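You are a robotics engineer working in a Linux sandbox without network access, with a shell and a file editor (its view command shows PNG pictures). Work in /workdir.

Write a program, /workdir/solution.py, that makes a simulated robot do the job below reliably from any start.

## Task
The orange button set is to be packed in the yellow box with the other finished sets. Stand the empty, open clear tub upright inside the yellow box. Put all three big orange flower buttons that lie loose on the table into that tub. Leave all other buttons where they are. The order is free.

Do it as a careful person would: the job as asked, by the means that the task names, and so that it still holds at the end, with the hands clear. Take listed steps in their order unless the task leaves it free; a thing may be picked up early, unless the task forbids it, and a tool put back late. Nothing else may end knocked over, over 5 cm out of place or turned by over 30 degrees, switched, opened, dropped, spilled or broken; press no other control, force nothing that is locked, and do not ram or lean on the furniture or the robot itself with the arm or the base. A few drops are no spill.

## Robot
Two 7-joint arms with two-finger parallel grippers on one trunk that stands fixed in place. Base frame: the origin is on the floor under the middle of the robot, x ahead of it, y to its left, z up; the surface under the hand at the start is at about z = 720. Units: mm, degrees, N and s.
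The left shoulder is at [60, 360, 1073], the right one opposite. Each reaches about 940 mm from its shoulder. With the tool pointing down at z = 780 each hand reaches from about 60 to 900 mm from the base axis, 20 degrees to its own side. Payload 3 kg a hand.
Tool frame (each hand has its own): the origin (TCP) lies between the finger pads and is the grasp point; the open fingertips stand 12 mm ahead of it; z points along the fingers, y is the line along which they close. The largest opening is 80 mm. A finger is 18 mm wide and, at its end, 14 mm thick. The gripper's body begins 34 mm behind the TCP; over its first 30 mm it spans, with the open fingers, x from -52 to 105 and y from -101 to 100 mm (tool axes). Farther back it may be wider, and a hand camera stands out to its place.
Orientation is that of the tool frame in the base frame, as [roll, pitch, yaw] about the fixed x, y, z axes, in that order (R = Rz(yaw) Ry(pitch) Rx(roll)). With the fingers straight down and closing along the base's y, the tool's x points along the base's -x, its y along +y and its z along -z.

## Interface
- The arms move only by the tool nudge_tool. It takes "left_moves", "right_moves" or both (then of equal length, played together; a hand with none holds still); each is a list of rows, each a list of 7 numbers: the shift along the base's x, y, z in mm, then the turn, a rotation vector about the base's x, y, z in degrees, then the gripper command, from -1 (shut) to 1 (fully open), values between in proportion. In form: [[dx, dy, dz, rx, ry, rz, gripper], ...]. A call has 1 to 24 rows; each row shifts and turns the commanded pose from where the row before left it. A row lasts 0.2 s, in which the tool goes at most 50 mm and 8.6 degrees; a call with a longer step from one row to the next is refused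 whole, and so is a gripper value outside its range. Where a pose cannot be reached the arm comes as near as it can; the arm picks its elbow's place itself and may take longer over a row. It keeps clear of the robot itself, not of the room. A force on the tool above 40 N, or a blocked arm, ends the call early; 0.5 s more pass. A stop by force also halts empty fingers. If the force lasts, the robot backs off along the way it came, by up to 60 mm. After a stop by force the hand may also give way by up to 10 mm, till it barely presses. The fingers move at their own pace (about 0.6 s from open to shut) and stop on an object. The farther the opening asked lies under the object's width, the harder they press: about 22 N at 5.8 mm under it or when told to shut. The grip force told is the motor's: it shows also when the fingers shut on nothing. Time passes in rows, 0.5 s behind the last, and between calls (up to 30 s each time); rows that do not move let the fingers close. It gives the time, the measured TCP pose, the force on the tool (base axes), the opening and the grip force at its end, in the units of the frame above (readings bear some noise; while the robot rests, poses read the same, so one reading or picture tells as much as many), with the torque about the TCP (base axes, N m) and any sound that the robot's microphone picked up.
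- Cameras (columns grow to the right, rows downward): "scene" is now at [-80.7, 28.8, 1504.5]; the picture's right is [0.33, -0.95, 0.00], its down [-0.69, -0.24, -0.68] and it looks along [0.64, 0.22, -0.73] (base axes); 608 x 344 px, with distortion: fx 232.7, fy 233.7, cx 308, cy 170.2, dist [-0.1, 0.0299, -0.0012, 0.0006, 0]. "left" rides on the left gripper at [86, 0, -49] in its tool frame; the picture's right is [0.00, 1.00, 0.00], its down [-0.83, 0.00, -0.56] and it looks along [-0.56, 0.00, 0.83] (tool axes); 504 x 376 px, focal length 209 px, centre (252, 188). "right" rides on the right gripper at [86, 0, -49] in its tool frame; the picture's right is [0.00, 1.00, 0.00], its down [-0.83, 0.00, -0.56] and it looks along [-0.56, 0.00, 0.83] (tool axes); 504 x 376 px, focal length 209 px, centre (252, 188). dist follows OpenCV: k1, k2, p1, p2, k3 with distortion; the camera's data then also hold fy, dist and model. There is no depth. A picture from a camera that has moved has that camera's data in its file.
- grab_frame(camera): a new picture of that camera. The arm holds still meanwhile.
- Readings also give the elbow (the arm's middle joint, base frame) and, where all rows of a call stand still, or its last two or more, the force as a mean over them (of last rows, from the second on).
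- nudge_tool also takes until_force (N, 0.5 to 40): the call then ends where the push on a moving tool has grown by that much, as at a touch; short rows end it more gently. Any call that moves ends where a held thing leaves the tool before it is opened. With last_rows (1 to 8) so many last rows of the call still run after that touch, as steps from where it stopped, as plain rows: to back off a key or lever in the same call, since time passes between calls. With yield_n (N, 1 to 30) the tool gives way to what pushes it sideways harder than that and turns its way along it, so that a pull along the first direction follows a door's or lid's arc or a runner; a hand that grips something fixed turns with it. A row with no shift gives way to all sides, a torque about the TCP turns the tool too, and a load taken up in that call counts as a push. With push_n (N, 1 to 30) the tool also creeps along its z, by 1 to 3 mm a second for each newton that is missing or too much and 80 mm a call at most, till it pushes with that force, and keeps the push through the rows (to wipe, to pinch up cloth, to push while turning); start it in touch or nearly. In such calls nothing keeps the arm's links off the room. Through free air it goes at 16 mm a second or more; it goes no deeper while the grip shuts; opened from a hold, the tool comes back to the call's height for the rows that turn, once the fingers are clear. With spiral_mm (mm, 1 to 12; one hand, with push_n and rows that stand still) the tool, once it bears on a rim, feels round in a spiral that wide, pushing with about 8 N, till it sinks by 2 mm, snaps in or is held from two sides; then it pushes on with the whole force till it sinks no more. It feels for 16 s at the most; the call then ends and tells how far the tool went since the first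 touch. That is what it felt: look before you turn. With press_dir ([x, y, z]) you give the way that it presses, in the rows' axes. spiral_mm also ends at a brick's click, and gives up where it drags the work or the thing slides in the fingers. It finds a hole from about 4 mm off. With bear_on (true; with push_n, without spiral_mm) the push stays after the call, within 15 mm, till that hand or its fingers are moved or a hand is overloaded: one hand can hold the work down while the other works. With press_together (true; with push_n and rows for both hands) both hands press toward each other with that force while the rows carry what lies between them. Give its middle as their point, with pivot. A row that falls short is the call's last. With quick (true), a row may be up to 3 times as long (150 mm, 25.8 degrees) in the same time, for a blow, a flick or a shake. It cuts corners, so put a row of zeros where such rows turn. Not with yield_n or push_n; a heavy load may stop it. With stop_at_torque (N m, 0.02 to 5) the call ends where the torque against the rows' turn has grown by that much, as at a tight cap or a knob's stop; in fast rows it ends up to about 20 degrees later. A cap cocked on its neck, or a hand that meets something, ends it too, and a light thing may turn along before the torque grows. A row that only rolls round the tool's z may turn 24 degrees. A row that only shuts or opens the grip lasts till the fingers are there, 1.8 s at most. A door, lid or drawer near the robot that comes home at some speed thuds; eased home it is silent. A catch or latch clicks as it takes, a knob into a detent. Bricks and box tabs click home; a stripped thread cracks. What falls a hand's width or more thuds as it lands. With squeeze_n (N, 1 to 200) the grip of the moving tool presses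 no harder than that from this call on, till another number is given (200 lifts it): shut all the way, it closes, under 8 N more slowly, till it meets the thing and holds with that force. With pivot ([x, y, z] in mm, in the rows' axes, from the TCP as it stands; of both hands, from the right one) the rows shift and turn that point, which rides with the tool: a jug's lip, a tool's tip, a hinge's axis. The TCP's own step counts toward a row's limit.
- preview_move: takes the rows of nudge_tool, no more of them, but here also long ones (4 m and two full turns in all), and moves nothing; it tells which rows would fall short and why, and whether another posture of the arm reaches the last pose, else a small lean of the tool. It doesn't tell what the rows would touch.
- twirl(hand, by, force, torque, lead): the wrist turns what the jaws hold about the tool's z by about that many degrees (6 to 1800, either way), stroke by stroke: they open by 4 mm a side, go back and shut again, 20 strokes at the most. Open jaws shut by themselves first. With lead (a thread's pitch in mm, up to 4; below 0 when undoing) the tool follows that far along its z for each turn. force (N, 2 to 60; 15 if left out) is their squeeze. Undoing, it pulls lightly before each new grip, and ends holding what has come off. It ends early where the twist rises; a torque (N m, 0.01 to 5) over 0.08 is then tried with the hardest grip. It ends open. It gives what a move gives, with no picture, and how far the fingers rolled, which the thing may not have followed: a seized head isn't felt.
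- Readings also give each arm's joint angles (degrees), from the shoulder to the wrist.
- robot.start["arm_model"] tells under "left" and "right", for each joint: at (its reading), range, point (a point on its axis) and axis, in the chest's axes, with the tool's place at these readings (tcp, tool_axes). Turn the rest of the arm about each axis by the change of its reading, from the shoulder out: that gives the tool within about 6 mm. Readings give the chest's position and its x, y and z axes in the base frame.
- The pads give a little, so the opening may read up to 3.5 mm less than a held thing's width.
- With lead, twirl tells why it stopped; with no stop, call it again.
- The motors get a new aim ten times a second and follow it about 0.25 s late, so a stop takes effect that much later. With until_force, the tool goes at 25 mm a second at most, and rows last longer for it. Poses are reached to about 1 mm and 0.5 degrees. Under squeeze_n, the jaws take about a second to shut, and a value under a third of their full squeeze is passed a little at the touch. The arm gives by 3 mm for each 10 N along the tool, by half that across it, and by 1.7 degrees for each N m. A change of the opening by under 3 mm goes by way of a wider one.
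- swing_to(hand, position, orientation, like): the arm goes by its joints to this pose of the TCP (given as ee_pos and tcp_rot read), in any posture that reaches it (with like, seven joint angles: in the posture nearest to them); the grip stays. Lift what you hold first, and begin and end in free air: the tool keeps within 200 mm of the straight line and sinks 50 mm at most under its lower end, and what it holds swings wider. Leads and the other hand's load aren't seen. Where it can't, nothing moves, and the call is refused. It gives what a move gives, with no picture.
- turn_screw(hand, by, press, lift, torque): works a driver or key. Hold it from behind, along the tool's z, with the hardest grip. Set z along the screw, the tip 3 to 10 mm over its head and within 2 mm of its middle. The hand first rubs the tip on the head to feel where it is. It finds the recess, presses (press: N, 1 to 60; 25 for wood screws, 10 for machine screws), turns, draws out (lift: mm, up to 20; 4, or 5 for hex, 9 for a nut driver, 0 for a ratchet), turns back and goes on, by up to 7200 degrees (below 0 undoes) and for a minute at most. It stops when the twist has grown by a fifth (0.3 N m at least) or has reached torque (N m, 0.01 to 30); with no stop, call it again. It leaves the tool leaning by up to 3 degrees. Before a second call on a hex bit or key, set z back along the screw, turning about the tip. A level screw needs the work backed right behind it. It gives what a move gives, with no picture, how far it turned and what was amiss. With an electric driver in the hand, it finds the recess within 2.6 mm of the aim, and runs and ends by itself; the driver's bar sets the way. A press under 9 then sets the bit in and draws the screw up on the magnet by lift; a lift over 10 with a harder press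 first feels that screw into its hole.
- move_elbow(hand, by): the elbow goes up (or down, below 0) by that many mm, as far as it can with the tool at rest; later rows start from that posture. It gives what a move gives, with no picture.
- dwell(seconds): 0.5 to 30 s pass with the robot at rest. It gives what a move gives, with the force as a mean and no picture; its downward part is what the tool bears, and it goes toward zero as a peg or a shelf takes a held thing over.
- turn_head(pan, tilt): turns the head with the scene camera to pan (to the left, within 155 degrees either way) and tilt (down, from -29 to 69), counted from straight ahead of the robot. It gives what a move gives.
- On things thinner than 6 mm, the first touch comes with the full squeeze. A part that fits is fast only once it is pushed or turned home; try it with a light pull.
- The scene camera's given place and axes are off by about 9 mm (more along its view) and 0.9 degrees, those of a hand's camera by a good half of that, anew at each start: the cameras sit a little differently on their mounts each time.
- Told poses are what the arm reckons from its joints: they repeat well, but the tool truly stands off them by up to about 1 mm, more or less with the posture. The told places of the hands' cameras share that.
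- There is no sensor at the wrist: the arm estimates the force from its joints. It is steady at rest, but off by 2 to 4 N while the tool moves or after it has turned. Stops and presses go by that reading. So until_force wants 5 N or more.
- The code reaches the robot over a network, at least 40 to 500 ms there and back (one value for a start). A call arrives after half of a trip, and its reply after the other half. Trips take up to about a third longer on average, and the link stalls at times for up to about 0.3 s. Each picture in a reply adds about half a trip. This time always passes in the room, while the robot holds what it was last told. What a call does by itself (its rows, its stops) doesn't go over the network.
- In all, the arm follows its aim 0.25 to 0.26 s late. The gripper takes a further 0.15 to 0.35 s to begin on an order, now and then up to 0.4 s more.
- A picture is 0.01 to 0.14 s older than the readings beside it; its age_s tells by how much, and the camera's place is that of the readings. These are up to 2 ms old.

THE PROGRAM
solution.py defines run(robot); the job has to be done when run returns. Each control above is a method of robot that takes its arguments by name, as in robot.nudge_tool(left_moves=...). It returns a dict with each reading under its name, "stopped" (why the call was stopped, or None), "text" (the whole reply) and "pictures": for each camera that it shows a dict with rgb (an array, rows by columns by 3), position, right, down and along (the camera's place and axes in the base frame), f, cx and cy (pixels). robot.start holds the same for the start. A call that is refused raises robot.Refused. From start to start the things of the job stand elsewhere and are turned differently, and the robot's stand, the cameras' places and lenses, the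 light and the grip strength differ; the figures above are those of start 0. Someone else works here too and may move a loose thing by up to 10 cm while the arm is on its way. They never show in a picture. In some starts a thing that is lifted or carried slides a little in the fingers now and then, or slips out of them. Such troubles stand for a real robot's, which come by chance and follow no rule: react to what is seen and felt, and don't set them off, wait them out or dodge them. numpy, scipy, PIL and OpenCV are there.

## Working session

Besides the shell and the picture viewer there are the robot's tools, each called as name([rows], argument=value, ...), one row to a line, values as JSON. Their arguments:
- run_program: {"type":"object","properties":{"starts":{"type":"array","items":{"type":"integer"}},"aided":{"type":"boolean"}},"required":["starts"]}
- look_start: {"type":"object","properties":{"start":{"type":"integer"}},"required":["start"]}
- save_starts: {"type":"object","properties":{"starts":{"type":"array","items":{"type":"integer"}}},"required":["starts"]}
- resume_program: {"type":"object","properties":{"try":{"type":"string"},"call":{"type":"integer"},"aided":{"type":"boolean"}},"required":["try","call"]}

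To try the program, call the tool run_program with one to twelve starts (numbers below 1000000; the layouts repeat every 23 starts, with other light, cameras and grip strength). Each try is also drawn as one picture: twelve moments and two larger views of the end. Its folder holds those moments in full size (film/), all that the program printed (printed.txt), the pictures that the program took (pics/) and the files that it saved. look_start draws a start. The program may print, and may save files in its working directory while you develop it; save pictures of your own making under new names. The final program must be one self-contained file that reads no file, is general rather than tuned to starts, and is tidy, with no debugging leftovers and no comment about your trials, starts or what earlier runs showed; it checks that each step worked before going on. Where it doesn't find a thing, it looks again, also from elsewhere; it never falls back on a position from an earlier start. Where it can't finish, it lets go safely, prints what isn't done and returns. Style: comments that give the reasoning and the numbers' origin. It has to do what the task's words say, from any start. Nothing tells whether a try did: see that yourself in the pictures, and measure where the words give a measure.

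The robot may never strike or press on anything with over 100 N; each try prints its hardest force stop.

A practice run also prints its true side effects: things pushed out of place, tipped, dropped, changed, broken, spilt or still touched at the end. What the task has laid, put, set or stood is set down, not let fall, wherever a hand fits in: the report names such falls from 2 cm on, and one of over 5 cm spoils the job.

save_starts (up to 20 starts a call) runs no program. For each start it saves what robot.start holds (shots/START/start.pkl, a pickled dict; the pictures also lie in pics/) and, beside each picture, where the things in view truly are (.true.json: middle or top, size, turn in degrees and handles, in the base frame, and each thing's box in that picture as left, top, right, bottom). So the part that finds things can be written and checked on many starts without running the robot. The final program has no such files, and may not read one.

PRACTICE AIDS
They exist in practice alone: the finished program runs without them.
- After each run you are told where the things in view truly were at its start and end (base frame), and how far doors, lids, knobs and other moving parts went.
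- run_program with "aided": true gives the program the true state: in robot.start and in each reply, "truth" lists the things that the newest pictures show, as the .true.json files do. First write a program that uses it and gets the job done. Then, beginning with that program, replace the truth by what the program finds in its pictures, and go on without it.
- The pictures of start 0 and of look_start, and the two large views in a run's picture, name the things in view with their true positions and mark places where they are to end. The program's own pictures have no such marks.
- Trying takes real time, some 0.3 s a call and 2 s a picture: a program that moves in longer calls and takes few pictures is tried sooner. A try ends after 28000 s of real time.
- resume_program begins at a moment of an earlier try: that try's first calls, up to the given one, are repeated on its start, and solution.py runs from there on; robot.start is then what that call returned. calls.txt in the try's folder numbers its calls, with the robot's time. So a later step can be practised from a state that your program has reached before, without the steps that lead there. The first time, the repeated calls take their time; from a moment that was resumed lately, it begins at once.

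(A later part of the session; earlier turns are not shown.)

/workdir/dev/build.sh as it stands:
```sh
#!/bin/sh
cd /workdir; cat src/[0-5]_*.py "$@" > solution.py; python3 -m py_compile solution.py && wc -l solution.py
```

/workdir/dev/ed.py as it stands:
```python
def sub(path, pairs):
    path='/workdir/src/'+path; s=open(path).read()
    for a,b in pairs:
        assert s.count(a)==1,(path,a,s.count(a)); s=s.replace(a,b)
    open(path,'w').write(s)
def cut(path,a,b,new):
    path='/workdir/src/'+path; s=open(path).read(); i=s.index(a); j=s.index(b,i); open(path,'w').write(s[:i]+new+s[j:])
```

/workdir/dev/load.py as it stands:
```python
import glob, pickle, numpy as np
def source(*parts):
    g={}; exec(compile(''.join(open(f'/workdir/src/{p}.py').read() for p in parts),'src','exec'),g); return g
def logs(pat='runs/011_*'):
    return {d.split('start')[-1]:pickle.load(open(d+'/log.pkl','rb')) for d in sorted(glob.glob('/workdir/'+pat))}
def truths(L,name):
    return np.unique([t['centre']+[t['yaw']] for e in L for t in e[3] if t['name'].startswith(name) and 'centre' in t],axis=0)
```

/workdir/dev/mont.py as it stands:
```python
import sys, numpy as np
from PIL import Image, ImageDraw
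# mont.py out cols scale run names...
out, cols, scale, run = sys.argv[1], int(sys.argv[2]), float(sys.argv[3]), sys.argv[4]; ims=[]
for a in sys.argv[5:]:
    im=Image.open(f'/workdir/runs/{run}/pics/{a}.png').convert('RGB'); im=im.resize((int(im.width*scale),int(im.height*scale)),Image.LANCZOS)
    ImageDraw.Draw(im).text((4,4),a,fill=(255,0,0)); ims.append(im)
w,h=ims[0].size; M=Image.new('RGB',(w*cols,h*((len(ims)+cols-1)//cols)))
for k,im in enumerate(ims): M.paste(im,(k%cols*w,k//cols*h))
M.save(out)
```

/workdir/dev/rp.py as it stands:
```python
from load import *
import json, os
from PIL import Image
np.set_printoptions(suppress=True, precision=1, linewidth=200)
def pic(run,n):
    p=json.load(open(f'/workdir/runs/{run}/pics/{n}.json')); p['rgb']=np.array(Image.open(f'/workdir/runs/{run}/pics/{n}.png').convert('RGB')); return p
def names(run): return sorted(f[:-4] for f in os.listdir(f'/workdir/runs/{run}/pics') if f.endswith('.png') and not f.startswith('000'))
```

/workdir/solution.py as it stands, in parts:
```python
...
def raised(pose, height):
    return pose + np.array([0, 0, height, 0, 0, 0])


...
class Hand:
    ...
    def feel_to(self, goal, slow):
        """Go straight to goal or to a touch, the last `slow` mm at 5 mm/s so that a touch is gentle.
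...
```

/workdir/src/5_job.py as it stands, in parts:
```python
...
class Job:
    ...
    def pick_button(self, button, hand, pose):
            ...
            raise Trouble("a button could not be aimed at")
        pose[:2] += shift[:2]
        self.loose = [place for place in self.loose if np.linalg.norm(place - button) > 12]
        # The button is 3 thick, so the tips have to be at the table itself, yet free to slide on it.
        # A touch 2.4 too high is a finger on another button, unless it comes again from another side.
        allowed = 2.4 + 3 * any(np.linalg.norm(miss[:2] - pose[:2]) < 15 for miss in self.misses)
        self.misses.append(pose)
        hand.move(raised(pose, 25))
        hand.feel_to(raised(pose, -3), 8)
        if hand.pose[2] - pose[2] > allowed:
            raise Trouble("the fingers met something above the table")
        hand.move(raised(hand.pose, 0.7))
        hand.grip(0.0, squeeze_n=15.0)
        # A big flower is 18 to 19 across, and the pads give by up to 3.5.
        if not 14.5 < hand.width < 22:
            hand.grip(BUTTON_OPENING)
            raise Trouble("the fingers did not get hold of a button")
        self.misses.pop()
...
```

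```bash
cd /workdir/dev; python3 - <<'E'
from ed import *
sub('5_job.py',[("        hand.feel_to(raised(pose, -3), 8)\n","        # The arm gives by 3 before a touch is told; aiming twice as deep makes sure that it is.\n        hand.feel_to(raised(pose, -6), 11)\n")])
E
./build.sh; cd ..; awk 'length>120' solution.py | wc -l; python3 -m pyflakes solution.py 2>&1 | head; cp solution.py backup/v039.py; sed -n '/^def calibrate(/,/^# ---/p' solution.py
```

```text
1317 solution.py
0
python3.13: No module named pyflakes
def calibrate(views, mounts):
    """Correct the hand cameras' mounts, in place, till all views agree on where the buttons lie.

    Two spots are paired where neither has another partner within a gate, which narrows as the mounts
    improve. Gates and errors count in degrees of view, as a far spot seen aslant may be off by more
    than the gap to its neighbour. The robust loss drops buttons that were moved meanwhile.
    Returns the mismatch left, in mm, of the hand that agrees less well.
    """
    hands = list(mounts)
    spots = [[s for s in view.spots if s.crowd < LOOSE_CROWD and s.size > 8] for view in views]
    pixels = np.array([s.pixel for row in spots for s in row]).reshape(-1, 2)
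    orange = np.array([s.orange for row in spots for s in row])
    owner = np.array([k for k, row in enumerate(spots) for _ in row], int)

    def places(values):
        for hand, value in zip(hands, values.reshape(-1, 6)):
            mounts[hand][:] = value
        return np.vstack([v.on_plane(pixels[owner == k], BUTTON_Z) for k, v in enumerate(views)])

    def residuals(values, a, b):
        found = places(values)
        # A spot's middle is good to about 0.15 degrees, half a pixel.
        errors = (found[a] - found[b])[:, :2] / (0.15 * lever[a, b, None])
        return np.r_[errors.ravel(), values / spread]

    values, spread = np.zeros(6 * len(hands)), np.tile(MOUNT_SPREAD, len(hands))
    rays = places(values) - np.array([view.told_place for view in views])[owner]
    per_degree = np.radians(1) * (rays ** 2).sum(1) / -rays[:, 2]
    lever = np.hypot(per_degree[:, None], per_degree[None])
    alike, together = orange[:, None] == orange[None], owner[:, None] == owner[None]
    for gate in (3.5, 1.5, 0.7):
        found = places(values)
        apart = np.linalg.norm(found[:, None] - found[None], axis=2)
        near = (apart < gate * lever) & alike & ~together
        alone = near & (near.astype(int) @ together == 1)
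        a, b = np.nonzero(np.triu(alone & alone.T))
        if len(a) >= 4:
            values = least_squares(residuals, values, args=(a, b), loss="cauchy", f_scale=2 * gate).x
    found = places(values)
    # No camera sits that far off, so the spots were paired wrongly.
    if len(a) < 4 or np.abs(values / spread).max() > 3.5:
        return np.inf
    apart = np.where(alike & ~together, np.linalg.norm(found[:, None] - found[None], axis=2), np.inf).min(1)
    own = [np.array([view.mount is mounts[hand] for view in views])[owner] for hand in hands]
    return max(float(np.median(apart[mine])) if mine.any() else np.inf for mine in own)


# ---------------------------------------------------------------- tub and box
```

run_program(starts=[6900,6901,6904,6906,6908,6910,6912,6914,6916,6918,6920,6922])

```text
start 6900: the program ran to its end; ended at 166 s after 90 calls; force stops 1, the hardest at 40 N; side effects: none; picture: runs/039_start6900/film.png
truly, at the start (base frame, mm): sorting tub middle [369.0, -98.0, 740.0], turned -171.0 degrees; yellow box top [642.0, 171.0, 722.0], turned -86.0 degrees; 20 mm spare flower button middle [481.0, -192.0, 722.0], turned -166.0 degrees; 20 mm spare flower button middle [397.0, 144.0, 722.0], turned 157.0 degrees; 20 mm spare flower button middle [486.0, -126.0, 722.0], turned -66.0 degrees; yellow box middle [642.0, 171.0, 761.0], turned -86.0 degrees; 12 mm button middle [577.0, 169.0, 724.0], turned -68.0 degrees; 12 mm button middle [587.0, 161.0, 724.0], turned -64.0 degrees; 12 mm button middle [600.0, 172.0, 729.0], turned -75.0 degrees; 12 mm button middle [577.0, 181.0, 724.0], turned -80.0 degrees; 12 mm button middle [596.0, 185.0, 729.0], turned -59.0 degrees; 12 mm button middle [588.0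, 173.0, 724.0], turned -89.0 degrees; pink button bag middle [600.0, 166.0, 724.0], its own corners [[580.0, 212.0, 724.0], [551.0, 169.0, 727.0], [615.0, 125.0, 723.0], [644.0, 167.0, 722.0]], 100% lying open; 12 mm button middle [584.0, 191.0, 724.0], turned -67.0 degrees; grey button bag middle [612.0, 168.0, 727.0], its own corners [[622.0, 216.0, 724.0], [574.0, 199.0, 732.0], [600.0, 126.0, 727.0], [648.0, 143.0, 722.0]], 100% lying open; 12 mm button middle [603.0, 195.0, 727.0], turned -52.0 degrees
truly, at the end (base frame, mm): sorting tub middle [641.0, 183.0, 754.0], turned -86.0 degrees; yellow box top [642.0, 171.0, 722.0], turned -86.0 degrees; 20 mm spare flower button middle [632.0, 183.0, 738.0], turned -164.0 degrees; 20 mm spare flower button middle [648.0, 198.0, 738.0], turned 150.0 degrees; 20 mm spare flower button middle [648.0, 169.0, 738.0], turned -68.0 degrees; 15 mm domed button middle [635.0, -489.0, 727.0], turned -26.0 degrees; 15 mm button middle [648.0, -476.0, 730.0], turned 48.0 degrees; 15 mm flower button middle [668.0, -463.0, 733.0], turned -81.0 degrees; mixed button tub middle [693.0, -467.0, 745.0], turned -93.0 degrees; mixed button tub lid middle [697.0, -463.0, 723.0], turned -93.0 degrees; 18 mm spare button middle [530.0, -240.0, 722.0], turned -90.0 degrees; 12 mm button middle [584.0, 191.0, 724.0], turned -67.0 degrees; 12 mm button middle [604.0, 195.0, 727.0], turned -51.0 degrees; 12 mm button middle [615.0, 198.0, 725.0], turned -75.0 degrees; 12 mm button middle [577.0, 181.0, 724.0], turned -80.0 degrees; 12 mm button middle [596.0, 185.0, 729.0], turned -60.0 degrees
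Done.

start 6901: the program ran to its end; ended at 194 s after 103 calls; force stops 0; side effects: none; picture: runs/039_start6901/film.png
truly, at the start (base frame, mm): sorting tub middle [348.0, -41.0, 740.0], turned -14.0 degrees; yellow box top [668.0, 104.0, 722.0], turned -87.0 degrees; 20 mm spare flower button middle [532.0, -426.0, 722.0], turned -25.0 degrees; 20 mm spare flower button middle [378.0, 168.0, 722.0], turned -175.0 degrees; 20 mm spare flower button middle [441.0, -252.0, 722.0], turned -136.0 degrees; yellow box middle [668.0, 104.0, 761.0], turned -87.0 degrees; 12 mm button middle [622.0, 119.0, 729.0], turned -60.0 degrees; 12 mm button middle [630.0, 129.0, 727.0], turned -53.0 degrees; 12 mm button middle [603.0, 115.0, 724.0], turned -81.0 degrees; 12 mm button middle [634.0, 115.0, 729.0], turned -59.0 degrees; 12 mm button middle [626.0, 105.0, 729.0], turned -75.0 degrees; 12 mm button middle [603.0, 103.0, 724.0], turned -69.0 degrees; 12 mm button middle [614.0, 108.0, 724.0], turned -89.0 degrees; 12 mm button middle [613.0, 95.0, 724.0], turned -64.0 degrees; grey button bag middle [638.0, 102.0, 727.0], its own corners [[649.0, 150.0, 724.0], [600.0, 133.0, 732.0], [625.0, 60.0, 727.0], [674.0, 76.0, 722.0]], 100% lying open; pink button bag middle [626.0, 100.0, 724.0], its own corners [[607.0, 146.0, 725.0], [577.0, 103.0, 727.0], [640.0, 58.0, 723.0], [670.0, 101.0, 723.0]], 100% lying open
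truly, at the end (base frame, mm): sorting tub middle [666.0, 121.0, 754.0], turned 93.0 degrees; yellow box top [668.0, 104.0, 722.0], turned -87.0 degrees; 20 mm spare flower button middle [657.0, 134.0, 737.0], turned 146.0 degrees; 20 mm spare flower button middle [676.0, 100.0, 740.0], turned -69.0 degrees; 20 mm spare flower button middle [680.0, 135.0, 737.0], turned 7.0 degrees; 15 mm flower button middle [601.0, -484.0, 733.0], turned -57.0 degrees; 12.5 mm button middle [571.0, -434.0, 722.0], turned -70.0 degrees; 15 mm domed button middle [585.0, -539.0, 727.0], turned -26.0 degrees; 15 mm button middle [598.0, -526.0, 730.0], turned 48.0 degrees; 12.5 mm domed button middle [604.0, -504.0, 730.0], turned 135.0 degrees; 12.5 mm button middle [566.0, -393.0, 722.0], turned -50.0 degrees; 15 mm flower button middle [618.0, -513.0, 733.0], turned -81.0 degrees; 15 mm button middle [631.0, -486.0, 730.0], turned 103.0 degrees; mixed button tub middle [643.0, -517.0, 745.0], turned -93.0 degrees; 15 mm flower button middle [631.0, -527.0, 731.0], turned -61.0 degrees; mixed button tub lid middle [647.0, -513.0, 723.0], turned -93.0 degrees
Looking again, as the right hand lost what it held
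Done.

start 6904: the program ran to its end; ended at 183 s after 90 calls; force stops 0; side effects: none; picture: runs/039_start6904/film.png
truly, at the start (base frame, mm): sorting tub middle [422.0, -212.0, 740.0], turned -72.0 degrees; yellow box top [671.0, 176.0, 722.0], turned -88.0 degrees; 20 mm spare flower button middle [744.0, -253.0, 722.0], turned 0.0 degrees; 20 mm spare flower button middle [435.0, 119.0, 722.0], turned -12.0 degrees; 20 mm spare flower button middle [449.0, -358.0, 722.0], turned -32.0 degrees; yellow box middle [671.0, 176.0, 761.0], turned -88.0 degrees; pink button bag middle [629.0, 173.0, 724.0], its own corners [[611.0, 219.0, 724.0], [580.0, 177.0, 727.0], [642.0, 131.0, 723.0], [673.0, 172.0, 723.0]], 100% lying open; empty zip bag middle [662.0, 24.0, 722.0], its own corners [[616.0, 40.0, 720.0], [627.0, -11.0, 721.0], [703.0, 6.0, 723.0], [692.0, 57.0, 723.0]], 100% lying open; empty zip bag middle [668.0, 31.0, 723.0], its own corners [[645.0, 75.0, 720.0], [619.0, 30.0, 721.0], [686.0, -9.0, 723.0], [713.0, 36.0, 723.0]], 100% lying open; grey button bag middle [641.0, 174.0, 727.0], its own corners [[653.0, 222.0, 724.0], [604.0, 206.0, 732.0], [627.0, 132.0, 727.0], [676.0, 148.0, 722.0]], 100% lying open; silver button bag middle [664.0, 164.0, 732.0], its own corners [[712.0, 154.0, 730.0], [695.0, 201.0, 743.0], [622.0, 176.0, 736.0], [640.0, 129.0, 724.0]], 100% lying open; empty zip bag middle [688.0, 32.0, 721.0], its own corners [[691.0, 81.0, 721.0], [646.0, 56.0, 720.0], [682.0, -12.0, 721.0], [728.0, 12.0, 721.0]], 100% lying open; 15 mm flower button middle [651.0, -434.0, 733.0], turned -57.0 degrees; orange button bag middle [661.0, 188.0, 728.0], its own corners [[709.0, 181.0, 722.0], [689.0, 228.0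, 726.0], [619.0, 198.0, 734.0], [638.0, 151.0, 729.0]], 100% lying open; 12.5 mm button middle [621.0, -384.0, 722.0], turned -70.0 degrees; 12.5 mm domed button middle [654.0, -454.0, 730.0], turned 135.0 degrees
truly, at the end (base frame, mm): sorting tub middle [671.0, 188.0, 755.0], turned -88.0 degrees; yellow box top [671.0, 176.0, 722.0], turned -88.0 degrees; 20 mm spare flower button middle [680.0, 190.0, 739.0], turned -2.0 degrees; 20 mm spare flower button middle [666.0, 204.0, 738.0], turned -31.0 degrees; 20 mm spare flower button middle [667.0, 171.0, 738.0], turned 40.0 degrees; 15 mm domed button middle [635.0, -489.0, 727.0], turned -26.0 degrees; 15 mm button middle [648.0, -476.0, 730.0], turned 48.0 degrees; 12.5 mm button middle [616.0, -343.0, 722.0], turned -50.0 degrees; mixed button tub middle [693.0, -467.0, 745.0], turned -93.0 degrees; mixed button tub lid middle [697.0, -463.0, 723.0], turned -93.0 degrees; 18 mm spare button middle [530.0, -240.0, 722.0], turned -90.0 degrees; 15 mm domed button middle [737.0, -454.0, 729.0], turned 10.0 degrees; 12 mm button middle [614.0, 198.0, 724.0], turned -69.0 degrees; 12 mm button middle [633.0, 201.0, 727.0], turned -54.0 degrees; 12 mm button middle [607.0, 188.0, 724.0], turned -82.0 degrees; 12 mm button middle [626.0, 191.0, 729.0], turned -62.0 degrees
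Done.

start 6906: the program ran to its end; ended at 151 s after 88 calls; force stops 1, the hardest at 40 N; side effects: none; picture: runs/039_start6906/film.png
truly, at the start (base frame, mm): sorting tub middle [229.0, 44.0, 740.0], turned -21.0 degrees; yellow box top [618.0, 204.0, 722.0], turned -87.0 degrees; 20 mm spare flower button middle [523.0, -231.0, 722.0], turned -4.0 degrees; 20 mm spare flower button middle [512.0, -87.0, 722.0], turned -69.0 degrees; 12.5 mm button middle [516.0, -293.0, 722.0], turned -50.0 degrees; 18 mm spare button middle [430.0, -190.0, 722.0], turned -90.0 degrees; yellow box middle [618.0, 204.0, 761.0], turned -87.0 degrees; 12.5 mm button middle [542.0, -312.0, 722.0], turned -90.0 degrees; 12.5 mm button middle [521.0, -334.0, 722.0], turned -70.0 degrees; unzipped bag middle [599.0, -177.0, 721.0], its own corners [[619.0, -132.0, 721.0], [567.0, -139.0, 720.0], [578.0, -216.0, 721.0], [629.0, -209.0, 721.0]], 100% lying open; 12 mm button middle [563.0, 195.0, 724.0], turned -64.0 degrees; pink button bag middle [576.0, 200.0, 724.0], its own corners [[557.0, 246.0, 725.0], [527.0, 203.0, 727.0], [590.0, 158.0, 723.0], [620.0, 201.0, 723.0]], 100% lying open; 15 mm flower button middle [551.0, -384.0, 733.0], turned -57.0 degrees; grey button bag middle [588.0, 202.0, 727.0], its own corners [[599.0, 250.0, 724.0], [550.0, 233.0, 732.0], [575.0, 160.0, 727.0], [624.0, 176.0, 722.0]], 100% lying open; silver button bag middle [611.0, 193.0, 732.0], its own corners [[660.0, 185.0, 731.0], [640.0, 231.0, 744.0], [569.0, 203.0, 736.0], [588.0, 157.0, 724.0]], 100% lying open; 12 mm domed button middle [607.0, 187.0, 729.0], turned -78.0 degrees
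truly, at the end (base frame, mm): sorting tub middle [618.0, 221.0, 754.0], turned -87.0 degrees; yellow box top [618.0, 204.0, 722.0], turned -87.0 degrees; 20 mm spare flower button middle [628.0, 222.0, 738.0], turned -22.0 degrees; 20 mm spare flower button middle [609.0, 203.0, 738.0], turned -104.0 degrees; 20 mm spare flower button middle [608.0, 233.0, 737.0], turned -71.0 degrees; 15 mm domed button middle [535.0, -439.0, 727.0], turned -26.0 degrees; 12.5 mm flower button middle [555.0, -447.0, 730.0], turned 52.0 degrees; 15 mm button middle [548.0, -426.0, 730.0], turned 48.0 degrees; 15 mm domed button middle [549.0, -438.0, 729.0], turned 84.0 degrees; 12.5 mm button middle [558.0, -435.0, 730.0], turned -54.0 degrees; 15 mm flower button middle [565.0, -424.0, 730.0], turned 102.0 degrees; 12.5 mm domed button middle [554.0, -404.0, 730.0], turned 135.0 degrees; 15 mm flower button middle [568.0, -413.0, 733.0], turned -81.0 degrees; 12.5 mm domed button middle [543.0, -398.0, 727.0], turned 167.0 degrees; 12.5 mm button middle [570.0, -434.0, 728.0], turned -97.0 degrees; 15 mm flower button middle [551.0, -384.0, 733.0], turned -57.0 degrees
Done.

start 6908: the program ran to its end; ended at 206 s after 111 calls; force stops 0; side effects: none; picture: runs/039_start6908/film.png
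truly, at the start (base frame, mm): sorting tub middle [370.0, -137.0, 740.0], turned -93.0 degrees; yellow box top [718.0, 154.0, 722.0], turned -87.0 degrees; 20 mm spare flower button middle [519.0, -204.0, 722.0], turned 147.0 degrees; 20 mm spare flower button middle [305.0, 175.0, 722.0], turned -55.0 degrees; 20 mm spare flower button middle [488.0, -203.0, 722.0], turned -132.0 degrees; 18 mm spare button middle [530.0, -240.0, 722.0], turned -90.0 degrees; yellow box middle [718.0, 154.0, 761.0], turned -87.0 degrees; 12.5 mm button middle [616.0, -343.0, 722.0], turned -50.0 degrees; 12 mm button middle [653.0, 165.0, 724.0], turned -81.0 degrees; pink button bag middle [676.0, 150.0, 724.0], its own corners [[657.0, 196.0, 725.0], [627.0, 153.0, 727.0], [690.0, 108.0, 723.0], [720.0, 151.0, 723.0]], 100% lying open; grey button bag middle [688.0, 152.0, 727.0], its own corners [[699.0, 200.0, 724.0], [650.0, 183.0, 732.0], [675.0, 110.0, 727.0], [724.0, 126.0, 722.0]], 100% lying open; silver button bag middle [711.0, 143.0, 732.0], its own corners [[760.0, 135.0, 731.0], [740.0, 181.0, 744.0], [669.0, 153.0, 736.0], [688.0, 107.0, 724.0]], 100% lying open; 12.5 mm button middle [621.0, -384.0, 722.0], turned -70.0 degrees; orange button bag middle [708.0, 167.0, 728.0], its own corners [[756.0, 160.0, 722.0], [735.0, 207.0, 726.0], [665.0, 175.0, 734.0], [686.0, 128.0, 729.0]], 100% lying open; empty zip bag middle [668.0, 31.0, 723.0], its own corners [[645.0, 75.0, 720.0], [619.0, 30.0, 721.0], [686.0, -9.0, 723.0], [713.0, 36.0, 723.0]], 100% lying open; empty zip bag middle [662.0, 24.0, 722.0], its own corners [[616.0, 40.0, 720.0], [627.0, -11.0, 721.0], [703.0, 6.0, 723.0], [692.0, 57.0, 723.0]], 100% lying open
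truly, at the end (base frame, mm): sorting tub middle [717.0, 168.0, 754.0], turned -87.0 degrees; yellow box top [718.0, 154.0, 722.0], turned -87.0 degrees; 20 mm spare flower button middle [709.0, 183.0, 737.0], turned 148.0 degrees; 20 mm spare flower button middle [728.0, 170.0, 738.0], turned -121.0 degrees; 20 mm spare flower button middle [712.0, 151.0, 738.0], turned -171.0 degrees; 15 mm domed button middle [635.0, -489.0, 727.0], turned -26.0 degrees; 15 mm button middle [648.0, -476.0, 730.0], turned 48.0 degrees; 15 mm flower button middle [651.0, -434.0, 733.0], turned -57.0 degrees; 12.5 mm button middle [621.0, -384.0, 722.0], turned -70.0 degrees; 15 mm flower button middle [668.0, -463.0, 733.0], turned -81.0 degrees; 12.5 mm button middle [616.0, -343.0, 722.0], turned -50.0 degrees; 15 mm flower button middle [681.0, -477.0, 731.0], turned -61.0 degrees; mixed button tub middle [693.0, -467.0, 745.0], turned -93.0 degrees; 12.5 mm button middle [642.0, -362.0, 722.0], turned -90.0 degrees; mixed button tub lid middle [697.0, -463.0, 723.0], turned -93.0 degrees; 18 mm spare button middle [530.0, -240.0, 722.0], turned -90.0 degrees
Looking again, as the fingers did not get hold of a button
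Done.

start 6910: the program ran to its end; ended at 208 s after 114 calls; force stops 0; side effects: none; picture: runs/039_start6910/film.png
truly, at the start (base frame, mm): sorting tub middle [298.0, -37.0, 740.0], turned -4.0 degrees; yellow box top [668.0, 154.0, 722.0], turned -87.0 degrees; 20 mm spare flower button middle [254.0, 218.0, 722.0], turned -117.0 degrees; 20 mm spare flower button middle [587.0, -217.0, 722.0], turned -103.0 degrees; yellow box middle [668.0, 154.0, 761.0], turned -87.0 degrees; 12 mm button middle [622.0, 169.0, 729.0], turned -60.0 degrees; 12 mm button middle [626.0, 155.0, 729.0], turned -75.0 degrees; 12 mm button middle [611.0, 175.0, 724.0], turned -68.0 degrees; 12 mm button middle [603.0, 165.0, 724.0], turned -81.0 degrees; 12 mm button middle [603.0, 153.0, 724.0], turned -69.0 degrees; 12 mm button middle [614.0, 158.0, 724.0], turned -89.0 degrees; grey button bag middle [638.0, 152.0, 727.0], its own corners [[649.0, 200.0, 724.0], [600.0, 183.0, 732.0], [625.0, 110.0, 727.0], [674.0, 126.0, 722.0]], 100% lying open; 12 mm button middle [641.0, 182.0, 725.0], turned -75.0 degrees; 12 mm button middle [613.0, 145.0, 724.0], turned -64.0 degrees; 12 mm button middle [645.0, 170.0, 727.0], turned -86.0 degrees; pink button bag middle [626.0, 150.0, 724.0], its own corners [[607.0, 196.0, 725.0], [577.0, 153.0, 727.0], [640.0, 108.0, 723.0], [670.0, 151.0, 723.0]], 100% lying open
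truly, at the end (base frame, mm): sorting tub middle [668.0, 168.0, 754.0], turned 93.0 degrees; yellow box top [668.0, 154.0, 722.0], turned -87.0 degrees; 20 mm spare flower button middle [680.0, 184.0, 738.0], turned -46.0 degrees; 20 mm spare flower button middle [659.0, 173.0, 738.0], turned 94.0 degrees; 20 mm spare flower button middle [679.0, 153.0, 739.0], turned 86.0 degrees; 15 mm domed button middle [585.0, -489.0, 727.0], turned -26.0 degrees; 15 mm button middle [598.0, -476.0, 730.0], turned 48.0 degrees; 15 mm domed button middle [599.0, -488.0, 729.0], turned 84.0 degrees; 15 mm flower button middle [601.0, -434.0, 733.0], turned -57.0 degrees; 12.5 mm domed button middle [593.0, -448.0, 727.0], turned 167.0 degrees; 12.5 mm domed button middle [604.0, -454.0, 730.0], turned 135.0 degrees; 15 mm flower button middle [615.0, -474.0, 730.0], turned 102.0 degrees; 15 mm flower button middle [618.0, -463.0, 733.0], turned -81.0 degrees; 12.5 mm button middle [571.0, -384.0, 722.0], turned -70.0 degrees; 12.5 mm button middle [631.0, -459.0, 733.0], turned 28.0 degrees; 15 mm flower button middle [631.0, -477.0, 731.0], turned -61.0 degrees
Looking again, as the fingers did not get hold of a button
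Done.

start 6912: the program ran to its end; ended at 330 s after 160 calls; force stops 0; side effects: none; picture: runs/039_start6912/film.png
truly, at the start (base frame, mm): sorting tub middle [421.0, -4.0, 740.0], turned -42.0 degrees; yellow box top [668.0, 154.0, 722.0], turned -87.0 degrees; 20 mm spare flower button middle [418.0, -159.0, 722.0], turned 168.0 degrees; 20 mm spare flower button middle [422.0, 140.0, 722.0], turned -70.0 degrees; 20 mm spare flower button middle [505.0, -169.0, 722.0], turned -55.0 degrees; 18 mm spare button middle [480.0, -240.0, 722.0], turned -90.0 degrees; 12.5 mm button middle [566.0, -343.0, 722.0], turned -50.0 degrees; 12.5 mm button middle [592.0, -362.0, 722.0], turned -90.0 degrees; 12.5 mm button middle [571.0, -384.0, 722.0], turned -70.0 degrees; yellow box middle [668.0, 154.0, 761.0], turned -87.0 degrees; unzipped bag middle [649.0, -227.0, 721.0], its own corners [[669.0, -182.0, 721.0], [617.0, -189.0, 720.0], [628.0, -266.0, 721.0], [679.0, -259.0, 721.0]], 100% lying open; 15 mm flower button middle [601.0, -434.0, 733.0], turned -57.0 degrees; 12 mm button middle [626.0, 155.0, 729.0], turned -75.0 degrees; grey button bag middle [638.0, 152.0, 727.0], its own corners [[649.0, 200.0, 724.0], [600.0, 183.0, 732.0], [625.0, 110.0, 727.0], [674.0, 126.0, 722.0]], 100% lying open; pink button bag middle [626.0, 150.0, 724.0], its own corners [[607.0, 196.0, 725.0], [577.0, 153.0, 727.0], [640.0, 108.0, 723.0], [670.0, 151.0, 723.0]], 100% lying open; 15 mm button middle [631.0, -436.0, 730.0], turned 103.0 degrees
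truly, at the end (base frame, mm): sorting tub middle [666.0, 169.0, 754.0], turned -86.0 degrees; yellow box top [668.0, 154.0, 722.0], turned -87.0 degrees; 20 mm spare flower button middle [420.0, -158.0, 722.0], turned 168.0 degrees; 20 mm spare flower button middle [656.0, 187.0, 737.0], turned 80.0 degrees; 20 mm spare flower button middle [657.0, 155.0, 738.0], turned -69.0 degrees; 15 mm domed button middle [585.0, -489.0, 727.0], turned -26.0 degrees; 15 mm button middle [598.0, -476.0, 730.0], turned 48.0 degrees; 15 mm flower button middle [601.0, -434.0, 733.0], turned -57.0 degrees; 12.5 mm domed button middle [604.0, -454.0, 730.0], turned 135.0 degrees; 15 mm flower button middle [615.0, -474.0, 730.0], turned 102.0 degrees; 15 mm flower button middle [618.0, -463.0, 733.0], turned -81.0 degrees; 12.5 mm button middle [571.0, -384.0, 722.0], turned -70.0 degrees; 15 mm flower button middle [631.0, -477.0, 731.0], turned -61.0 degrees; mixed button tub middle [643.0, -467.0, 745.0], turned -93.0 degrees; 15 mm button middle [631.0, -436.0, 730.0], turned 103.0 degrees; 15 mm button middle [641.0, -448.0, 732.0], turned -117.0 degrees
Looking again, as the fingers did not get hold of a button
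Looking again, as the right hand lost what it held
Not done: 1 of the 3 orange buttons not seen in the tub

start 6914: the program ran to its end; ended at 188 s after 96 calls; force stops 0; side effects: none; picture: runs/039_start6914/film.png
truly, at the start (base frame, mm): sorting tub middle [282.0, -161.0, 740.0], turned 159.0 degrees; yellow box top [645.0, 124.0, 722.0], turned 93.0 degrees; 20 mm spare flower button middle [596.0, -388.0, 722.0], turned 62.0 degrees; 20 mm spare flower button middle [497.0, 38.0, 722.0], turned 133.0 degrees; 20 mm spare flower button middle [574.0, -240.0, 722.0], turned 11.0 degrees; 18 mm spare button middle [480.0, -290.0, 722.0], turned -90.0 degrees; 15 mm flower button middle [601.0, -484.0, 733.0], turned -57.0 degrees; 15 mm button middle [598.0, -526.0, 730.0], turned 48.0 degrees; 15 mm domed button middle [585.0, -539.0, 727.0], turned -26.0 degrees; mixed button tub middle [643.0, -517.0, 745.0], turned -93.0 degrees; green button bag middle [598.0, 124.0, 732.0], its own corners [[623.0, 82.0, 738.0], [647.0, 127.0, 729.0], [578.0, 163.0, 726.0], [554.0, 118.0, 736.0]], 100% lying open; black button bag middle [601.0, 103.0, 726.0], its own corners [[565.0, 136.0, 724.0], [556.0, 85.0, 726.0], [632.0, 71.0, 729.0], [641.0, 122.0, 727.0]], 100% lying open; mint button bag middle [603.0, 119.0, 729.0], its own corners [[580.0, 162.0, 723.0], [554.0, 118.0, 732.0], [621.0, 79.0, 734.0], [647.0, 124.0, 729.0]], 100% lying open; yellow box middle [645.0, 124.0, 761.0], turned 93.0 degrees; empty zip bag middle [612.0, -26.0, 722.0], its own corners [[566.0, -10.0, 720.0], [577.0, -61.0, 721.0], [653.0, -43.0, 723.0], [642.0, 7.0, 723.0]], 100% lying open; empty zip bag middle [618.0, -19.0, 723.0], its own corners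 [[595.0, 25.0, 720.0], [569.0, -20.0, 721.0], [636.0, -59.0, 723.0], [663.0, -14.0, 723.0]], 100% lying open
truly, at the end (base frame, mm): sorting tub middle [647.0, 110.0, 754.0], turned -86.0 degrees; yellow box top [645.0, 124.0, 722.0], turned 93.0 degrees; 20 mm spare flower button middle [638.0, 106.0, 738.0], turned -68.0 degrees; 20 mm spare flower button middle [659.0, 100.0, 737.0], turned 7.0 degrees; 20 mm spare flower button middle [656.0, 125.0, 738.0], turned 175.0 degrees; 12.5 mm flower button middle [586.0, -508.0, 728.0], turned -63.0 degrees; 15 mm flower button middle [601.0, -484.0, 733.0], turned -57.0 degrees; 12.5 mm button middle [571.0, -434.0, 722.0], turned -70.0 degrees; 15 mm domed button middle [585.0, -539.0, 727.0], turned -26.0 degrees; 15 mm button middle [598.0, -526.0, 730.0], turned 48.0 degrees; 12.5 mm domed button middle [604.0, -504.0, 730.0], turned 135.0 degrees; 12.5 mm button middle [566.0, -394.0, 722.0], turned -50.0 degrees; 15 mm flower button middle [619.0, -513.0, 733.0], turned -81.0 degrees; 15 mm flower button middle [615.0, -524.0, 730.0], turned 102.0 degrees; 12.5 mm button middle [592.0, -412.0, 722.0], turned -90.0 degrees; 15 mm button middle [631.0, -486.0, 730.0], turned 103.0 degrees
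Done.

start 6916: the program ran to its end; ended at 204 s after 112 calls; force stops 0; side effects: none; picture: runs/039_start6916/film.png
truly, at the start (base frame, mm): sorting tub middle [434.0, -12.0, 740.0], turned -171.0 degrees; yellow box top [618.0, 204.0, 722.0], turned -87.0 degrees; 20 mm spare flower button middle [250.0, -57.0, 722.0], turned 168.0 degrees; 15 mm flower button middle [608.0, -388.0, 732.0], turned 6.0 degrees; 12.5 mm flower button middle [596.0, -389.0, 730.0], turned 69.0 degrees; 15 mm button middle [581.0, -386.0, 730.0], turned 103.0 degrees; 12.5 mm button middle [633.0, -391.0, 731.0], turned -23.0 degrees; 15 mm flower button middle [551.0, -384.0, 733.0], turned -57.0 degrees; mixed button tub middle [593.0, -417.0, 745.0], turned -93.0 degrees; 15 mm flower button middle [624.0, -389.0, 729.0], turned -62.0 degrees; 15 mm button middle [591.0, -398.0, 732.0], turned -117.0 degrees; 12.5 mm button middle [618.0, -398.0, 731.0], turned -24.0 degrees; 15 mm flower button middle [572.0, -386.0, 729.0], turned -51.0 degrees; 15 mm flower button middle [605.0, -404.0, 732.0], turned 149.0 degrees; 12.5 mm button middle [542.0, -312.0, 722.0], turned -90.0 degrees; 10 mm button middle [569.0, -399.0, 730.0], turned -125.0 degrees
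truly, at the end (base frame, mm): sorting tub middle [614.0, 216.0, 755.0], turned 94.0 degrees; yellow box top [618.0, 204.0, 722.0], turned -87.0 degrees; 20 mm spare flower button middle [625.0, 216.0, 739.0], turned -105.0 degrees; 20 mm spare flower button middle [609.0, 195.0, 738.0], turned 142.0 degrees; 20 mm spare flower button middle [603.0, 225.0, 738.0], turned -7.0 degrees; 15 mm domed button middle [535.0, -439.0, 727.0], turned -26.0 degrees; 12.5 mm flower button middle [555.0, -447.0, 730.0], turned 52.0 degrees; 15 mm button middle [548.0, -426.0, 730.0], turned 48.0 degrees; 15 mm domed button middle [549.0, -438.0, 729.0], turned 84.0 degrees; 15 mm flower button middle [565.0, -424.0, 730.0], turned 102.0 degrees; 12.5 mm domed button middle [554.0, -404.0, 730.0], turned 135.0 degrees; 15 mm flower button middle [568.0, -413.0, 733.0], turned -81.0 degrees; 12.5 mm domed button middle [543.0, -398.0, 727.0], turned 167.0 degrees; 15 mm flower button middle [551.0, -384.0, 733.0], turned -57.0 degrees; 12.5 mm domed button middle [590.0, -445.0, 734.0], turned -161.0 degrees; mixed button tub middle [593.0, -417.0, 745.0], turned -93.0 degrees
Looking again, as the fingers did not get hold of a button
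Done.

start 6918: the program ran to its end; ended at 191 s after 110 calls; force stops 0; side effects: none; picture: runs/039_start6918/film.png
truly, at the start (base frame, mm): sorting tub middle [378.0, -9.0, 740.0], turned -153.0 degrees; yellow box top [668.0, 154.0, 722.0], turned -87.0 degrees; 20 mm spare flower button middle [699.0, -284.0, 722.0], turned 163.0 degrees; 20 mm spare flower button middle [545.0, -96.0, 722.0], turned 89.0 degrees; 20 mm spare flower button middle [589.0, -170.0, 722.0], turned 46.0 degrees; 12 mm button middle [603.0, 153.0, 724.0], turned -69.0 degrees; 12 mm button middle [603.0, 165.0, 724.0], turned -81.0 degrees; yellow box middle [668.0, 154.0, 761.0], turned -87.0 degrees; 12 mm button middle [613.0, 145.0, 724.0], turned -64.0 degrees; 12 mm button middle [614.0, 158.0, 724.0], turned -89.0 degrees; pink button bag middle [626.0, 150.0, 724.0], its own corners [[607.0, 196.0, 725.0], [577.0, 153.0, 727.0], [640.0, 108.0, 723.0], [670.0, 151.0, 723.0]], 100% lying open; grey button bag middle [638.0, 152.0, 727.0], its own corners [[649.0, 200.0, 724.0], [600.0, 183.0, 732.0], [625.0, 110.0, 727.0], [674.0, 126.0, 722.0]], 100% lying open; 18 mm spare button middle [480.0, -240.0, 722.0], turned -90.0 degrees; 12.5 mm button middle [566.0, -343.0, 722.0], turned -50.0 degrees; silver button bag middle [661.0, 143.0, 732.0], its own corners [[710.0, 135.0, 731.0], [690.0, 181.0, 744.0], [619.0, 153.0, 736.0], [638.0, 107.0, 724.0]], 100% lying open; orange button bag middle [658.0, 167.0, 728.0], its own corners [[706.0, 160.0, 722.0], [685.0, 207.0, 726.0], [615.0, 175.0, 734.0], [636.0, 128.0, 729.0]], 100% lying open
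truly, at the end (base frame, mm): sorting tub middle [666.0, 166.0, 755.0], turned -87.0 degrees; yellow box top [668.0, 154.0, 722.0], turned -87.0 degrees; 20 mm spare flower button middle [656.0, 164.0, 738.0], turned -165.0 degrees; 20 mm spare flower button middle [673.0, 181.0, 738.0], turned 98.0 degrees; 20 mm spare flower button middle [675.0, 149.0, 739.0], turned 49.0 degrees; 15 mm domed button middle [585.0, -489.0, 727.0], turned -26.0 degrees; 15 mm button middle [598.0, -476.0, 730.0], turned 48.0 degrees; 15 mm domed button middle [599.0, -488.0, 729.0], turned 84.0 degrees; 15 mm flower button middle [601.0, -434.0, 733.0], turned -57.0 degrees; 12.5 mm domed button middle [593.0, -448.0, 727.0], turned 167.0 degrees; 12.5 mm domed button middle [604.0, -454.0, 730.0], turned 135.0 degrees; 15 mm flower button middle [618.0, -463.0, 733.0], turned -81.0 degrees; 12.5 mm button middle [571.0, -384.0, 722.0], turned -70.0 degrees; 15 mm flower button middle [631.0, -477.0, 731.0], turned -61.0 degrees; mixed button tub middle [643.0, -467.0, 745.0], turned -93.0 degrees; 15 mm button middle [631.0, -436.0, 730.0], turned 103.0 degrees
Looking again, as the fingers did not get hold of a button
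Done.

start 6920: the program ran to its end; ended at 164 s after 90 calls; force stops 0; side effects: none; picture: runs/039_start6920/film.png
truly, at the start (base frame, mm): sorting tub middle [477.0, -92.0, 740.0], turned 4.0 degrees; yellow box top [668.0, 104.0, 722.0], turned -87.0 degrees; 20 mm spare flower button middle [405.0, -236.0, 722.0], turned -118.0 degrees; 20 mm spare flower button middle [431.0, 95.0, 722.0], turned -172.0 degrees; 20 mm spare flower button middle [394.0, -337.0, 722.0], turned 118.0 degrees; yellow box middle [668.0, 104.0, 761.0], turned -87.0 degrees; 12 mm button middle [694.0, 125.0, 734.0], turned -62.0 degrees; 12 mm button middle [706.0, 120.0, 735.0], turned -72.0 degrees; 12 mm button middle [689.0, 115.0, 732.0], turned -63.0 degrees; 12 mm button middle [701.0, 110.0, 733.0], turned -76.0 degrees; 12 mm domed button middle [669.0, 102.0, 732.0], turned -78.0 degrees; silver button bag middle [661.0, 93.0, 732.0], its own corners [[710.0, 85.0, 731.0], [690.0, 131.0, 744.0], [619.0, 103.0, 736.0], [638.0, 57.0, 724.0]], 100% lying open; 12 mm domed button middle [659.0, 98.0, 732.0], turned -78.0 degrees; orange button bag middle [658.0, 117.0, 728.0], its own corners [[706.0, 111.0, 722.0], [685.0, 157.0, 726.0], [615.0, 125.0, 734.0], [636.0, 78.0, 729.0]], 100% lying open; 12 mm button middle [718.0, 106.0, 734.0], turned -76.0 degrees; 12 mm button middle [634.0, 116.0, 729.0], turned -59.0 degrees
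truly, at the end (base frame, mm): sorting tub middle [665.0, 118.0, 754.0], turned -86.0 degrees; yellow box top [668.0, 104.0, 722.0], turned -87.0 degrees; 20 mm spare flower button middle [657.0, 128.0, 738.0], turned 97.0 degrees; 20 mm spare flower button middle [675.0, 118.0, 739.0], turned 3.0 degrees; 20 mm spare flower button middle [657.0, 99.0, 738.0], turned -20.0 degrees; 15 mm flower button middle [601.0, -484.0, 733.0], turned -57.0 degrees; 12.5 mm button middle [571.0, -434.0, 722.0], turned -70.0 degrees; 15 mm domed button middle [585.0, -539.0, 727.0], turned -26.0 degrees; 15 mm button middle [598.0, -526.0, 730.0], turned 48.0 degrees; 12.5 mm domed button middle [604.0, -504.0, 730.0], turned 135.0 degrees; 12.5 mm button middle [566.0, -393.0, 722.0], turned -50.0 degrees; 15 mm flower button middle [619.0, -513.0, 733.0], turned -81.0 degrees; 12.5 mm button middle [592.0, -412.0, 722.0], turned -90.0 degrees; 12.5 mm button middle [631.0, -508.0, 733.0], turned 28.0 degrees; 15 mm button middle [631.0, -486.0, 730.0], turned 103.0 degrees; mixed button tub middle [643.0, -517.0, 745.0], turned -93.0 degrees
Done.

start 6922: the program ran to its end; ended at 193 s after 107 calls; force stops 1, the hardest at 40 N; side effects: none; picture: runs/039_start6922/film.png
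truly, at the start (base frame, mm): sorting tub middle [379.0, -224.0, 740.0], turned -26.0 degrees; yellow box top [668.0, 154.0, 722.0], turned -87.0 degrees; 20 mm spare flower button middle [706.0, -206.0, 722.0], turned -131.0 degrees; 20 mm spare flower button middle [476.0, -105.0, 722.0], turned 75.0 degrees; 15 mm flower button middle [601.0, -434.0, 733.0], turned -57.0 degrees; 12.5 mm button middle [571.0, -384.0, 722.0], turned -70.0 degrees; 12.5 mm button middle [610.0, -443.0, 729.0], turned -85.0 degrees; 12.5 mm button middle [592.0, -362.0, 722.0], turned -90.0 degrees; 12.5 mm domed button middle [593.0, -448.0, 727.0], turned 167.0 degrees; 12.5 mm domed button middle [604.0, -454.0, 730.0], turned 135.0 degrees; 12.5 mm button middle [566.0, -343.0, 722.0], turned -50.0 degrees; 15 mm flower button middle [622.0, -436.0, 729.0], turned -51.0 degrees; 10 mm button middle [619.0, -449.0, 730.0], turned -125.0 degrees; 15 mm button middle [631.0, -436.0, 730.0], turned 103.0 degrees; 15 mm flower button middle [618.0, -463.0, 733.0], turned -81.0 degrees; mixed button tub middle [643.0, -467.0, 745.0], turned -93.0 degrees
truly, at the end (base frame, mm): sorting tub middle [666.0, 172.0, 754.0], turned 93.0 degrees; yellow box top [668.0, 154.0, 722.0], turned -87.0 degrees; 20 mm spare flower button middle [656.0, 169.0, 738.0], turned -69.0 degrees; 20 mm spare flower button middle [680.0, 155.0, 739.0], turned -178.0 degrees; 20 mm spare flower button middle [673.0, 186.0, 738.0], turned -123.0 degrees; 15 mm domed button middle [585.0, -489.0, 727.0], turned -26.0 degrees; 15 mm button middle [598.0, -476.0, 730.0], turned 48.0 degrees; 15 mm flower button middle [601.0, -434.0, 733.0], turned -57.0 degrees; 12.5 mm domed button middle [593.0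, -448.0, 727.0], turned 167.0 degrees; 12.5 mm domed button middle [604.0, -454.0, 730.0], turned 135.0 degrees; 15 mm flower button middle [615.0, -474.0, 730.0], turned 102.0 degrees; 15 mm flower button middle [618.0, -463.0, 733.0], turned -81.0 degrees; 12.5 mm button middle [571.0, -384.0, 722.0], turned -70.0 degrees; 15 mm flower button middle [631.0, -477.0, 731.0], turned -61.0 degrees; mixed button tub middle [643.0, -467.0, 745.0], turned -93.0 degrees; 12.5 mm domed button middle [640.0, -495.0, 734.0], turned -161.0 degrees
Done.
```

```bash
cd /workdir/dev; python3 - <<'E'
from rp import *
d='039_start6912'
for n in names(d):
    p=json.load(open(f'/workdir/runs/{d}/pics/{n}.json')); print(n,np.round(p['position']).astype(int).tolist(),end='; ')
E
```

```text
003_left [370, 130, 1120]; 006_left [570, 140, 1060]; 010_right [372, -240, 1120]; 012_right [570, -270, 1058]; 015_right [479, -272, 930]; 017_right [572, -325, 930]; 021_left [395, 241, 930]; 024_left [444, 146, 930]; 027_left [406, 13, 930]; 029_left [329, 15, 964]; 032_left [392, 222, 841]; 043_left [370, 131, 1120]; 045_left [570, 140, 1060]; 049_right [370, -240, 1118]; 051_right [571, -270, 1060]; 055_right [406, -18, 929]; 057_right [406, -95, 965]; 060_right [439, -110, 858]; 073_left [370, 130, 1120]; 075_left [571, 141, 1060]; 079_right [371, -240, 1120]; 081_right [570, -271, 1059]; 084_right [371, 47, 930]; 086_right [382, -31, 964]; 089_right [370, -45, 856]; 096_right [413, -243, 820]; 104_right [402, -151, 930]; 107_right [534, -249, 841]; 115_right [465, -228, 828]; 122_right [402, -148, 930]; 124_right [411, 113, 819]; 132_right [449, -203, 827]; 139_right [400, -149, 930]; 144_left [370, 130, 1120]; 146_left [571, 141, 1060]; 150_right [370, -239, 1120]; 152_right [571, -270, 1059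]; 154_right [330, -401, 1019]; 156_right [521, -129, 1020]; 159_right [641, -401, 1040]; 162_left [330, 200, 1020]; 164_left [470, 0, 1020]; 166_left [641, 280, 1040]; 169_left [406, -120, 930]; 172_left [332, -108, 965]; 174_left [320, -100, 858]; 181_left [606, 251, 902]; 188_left [622, 143, 965]; 191_left [710, 147, 965]; 
```

```bash
cd /workdir/dev; python3 mont.py /tmp/a.png 4 .95 039_start6912 057_right 060_right 079_right 086_right 089_right 104_right 139_right 150_right 156_right 169_left 172_left 174_left
```

```text
(no output)
```

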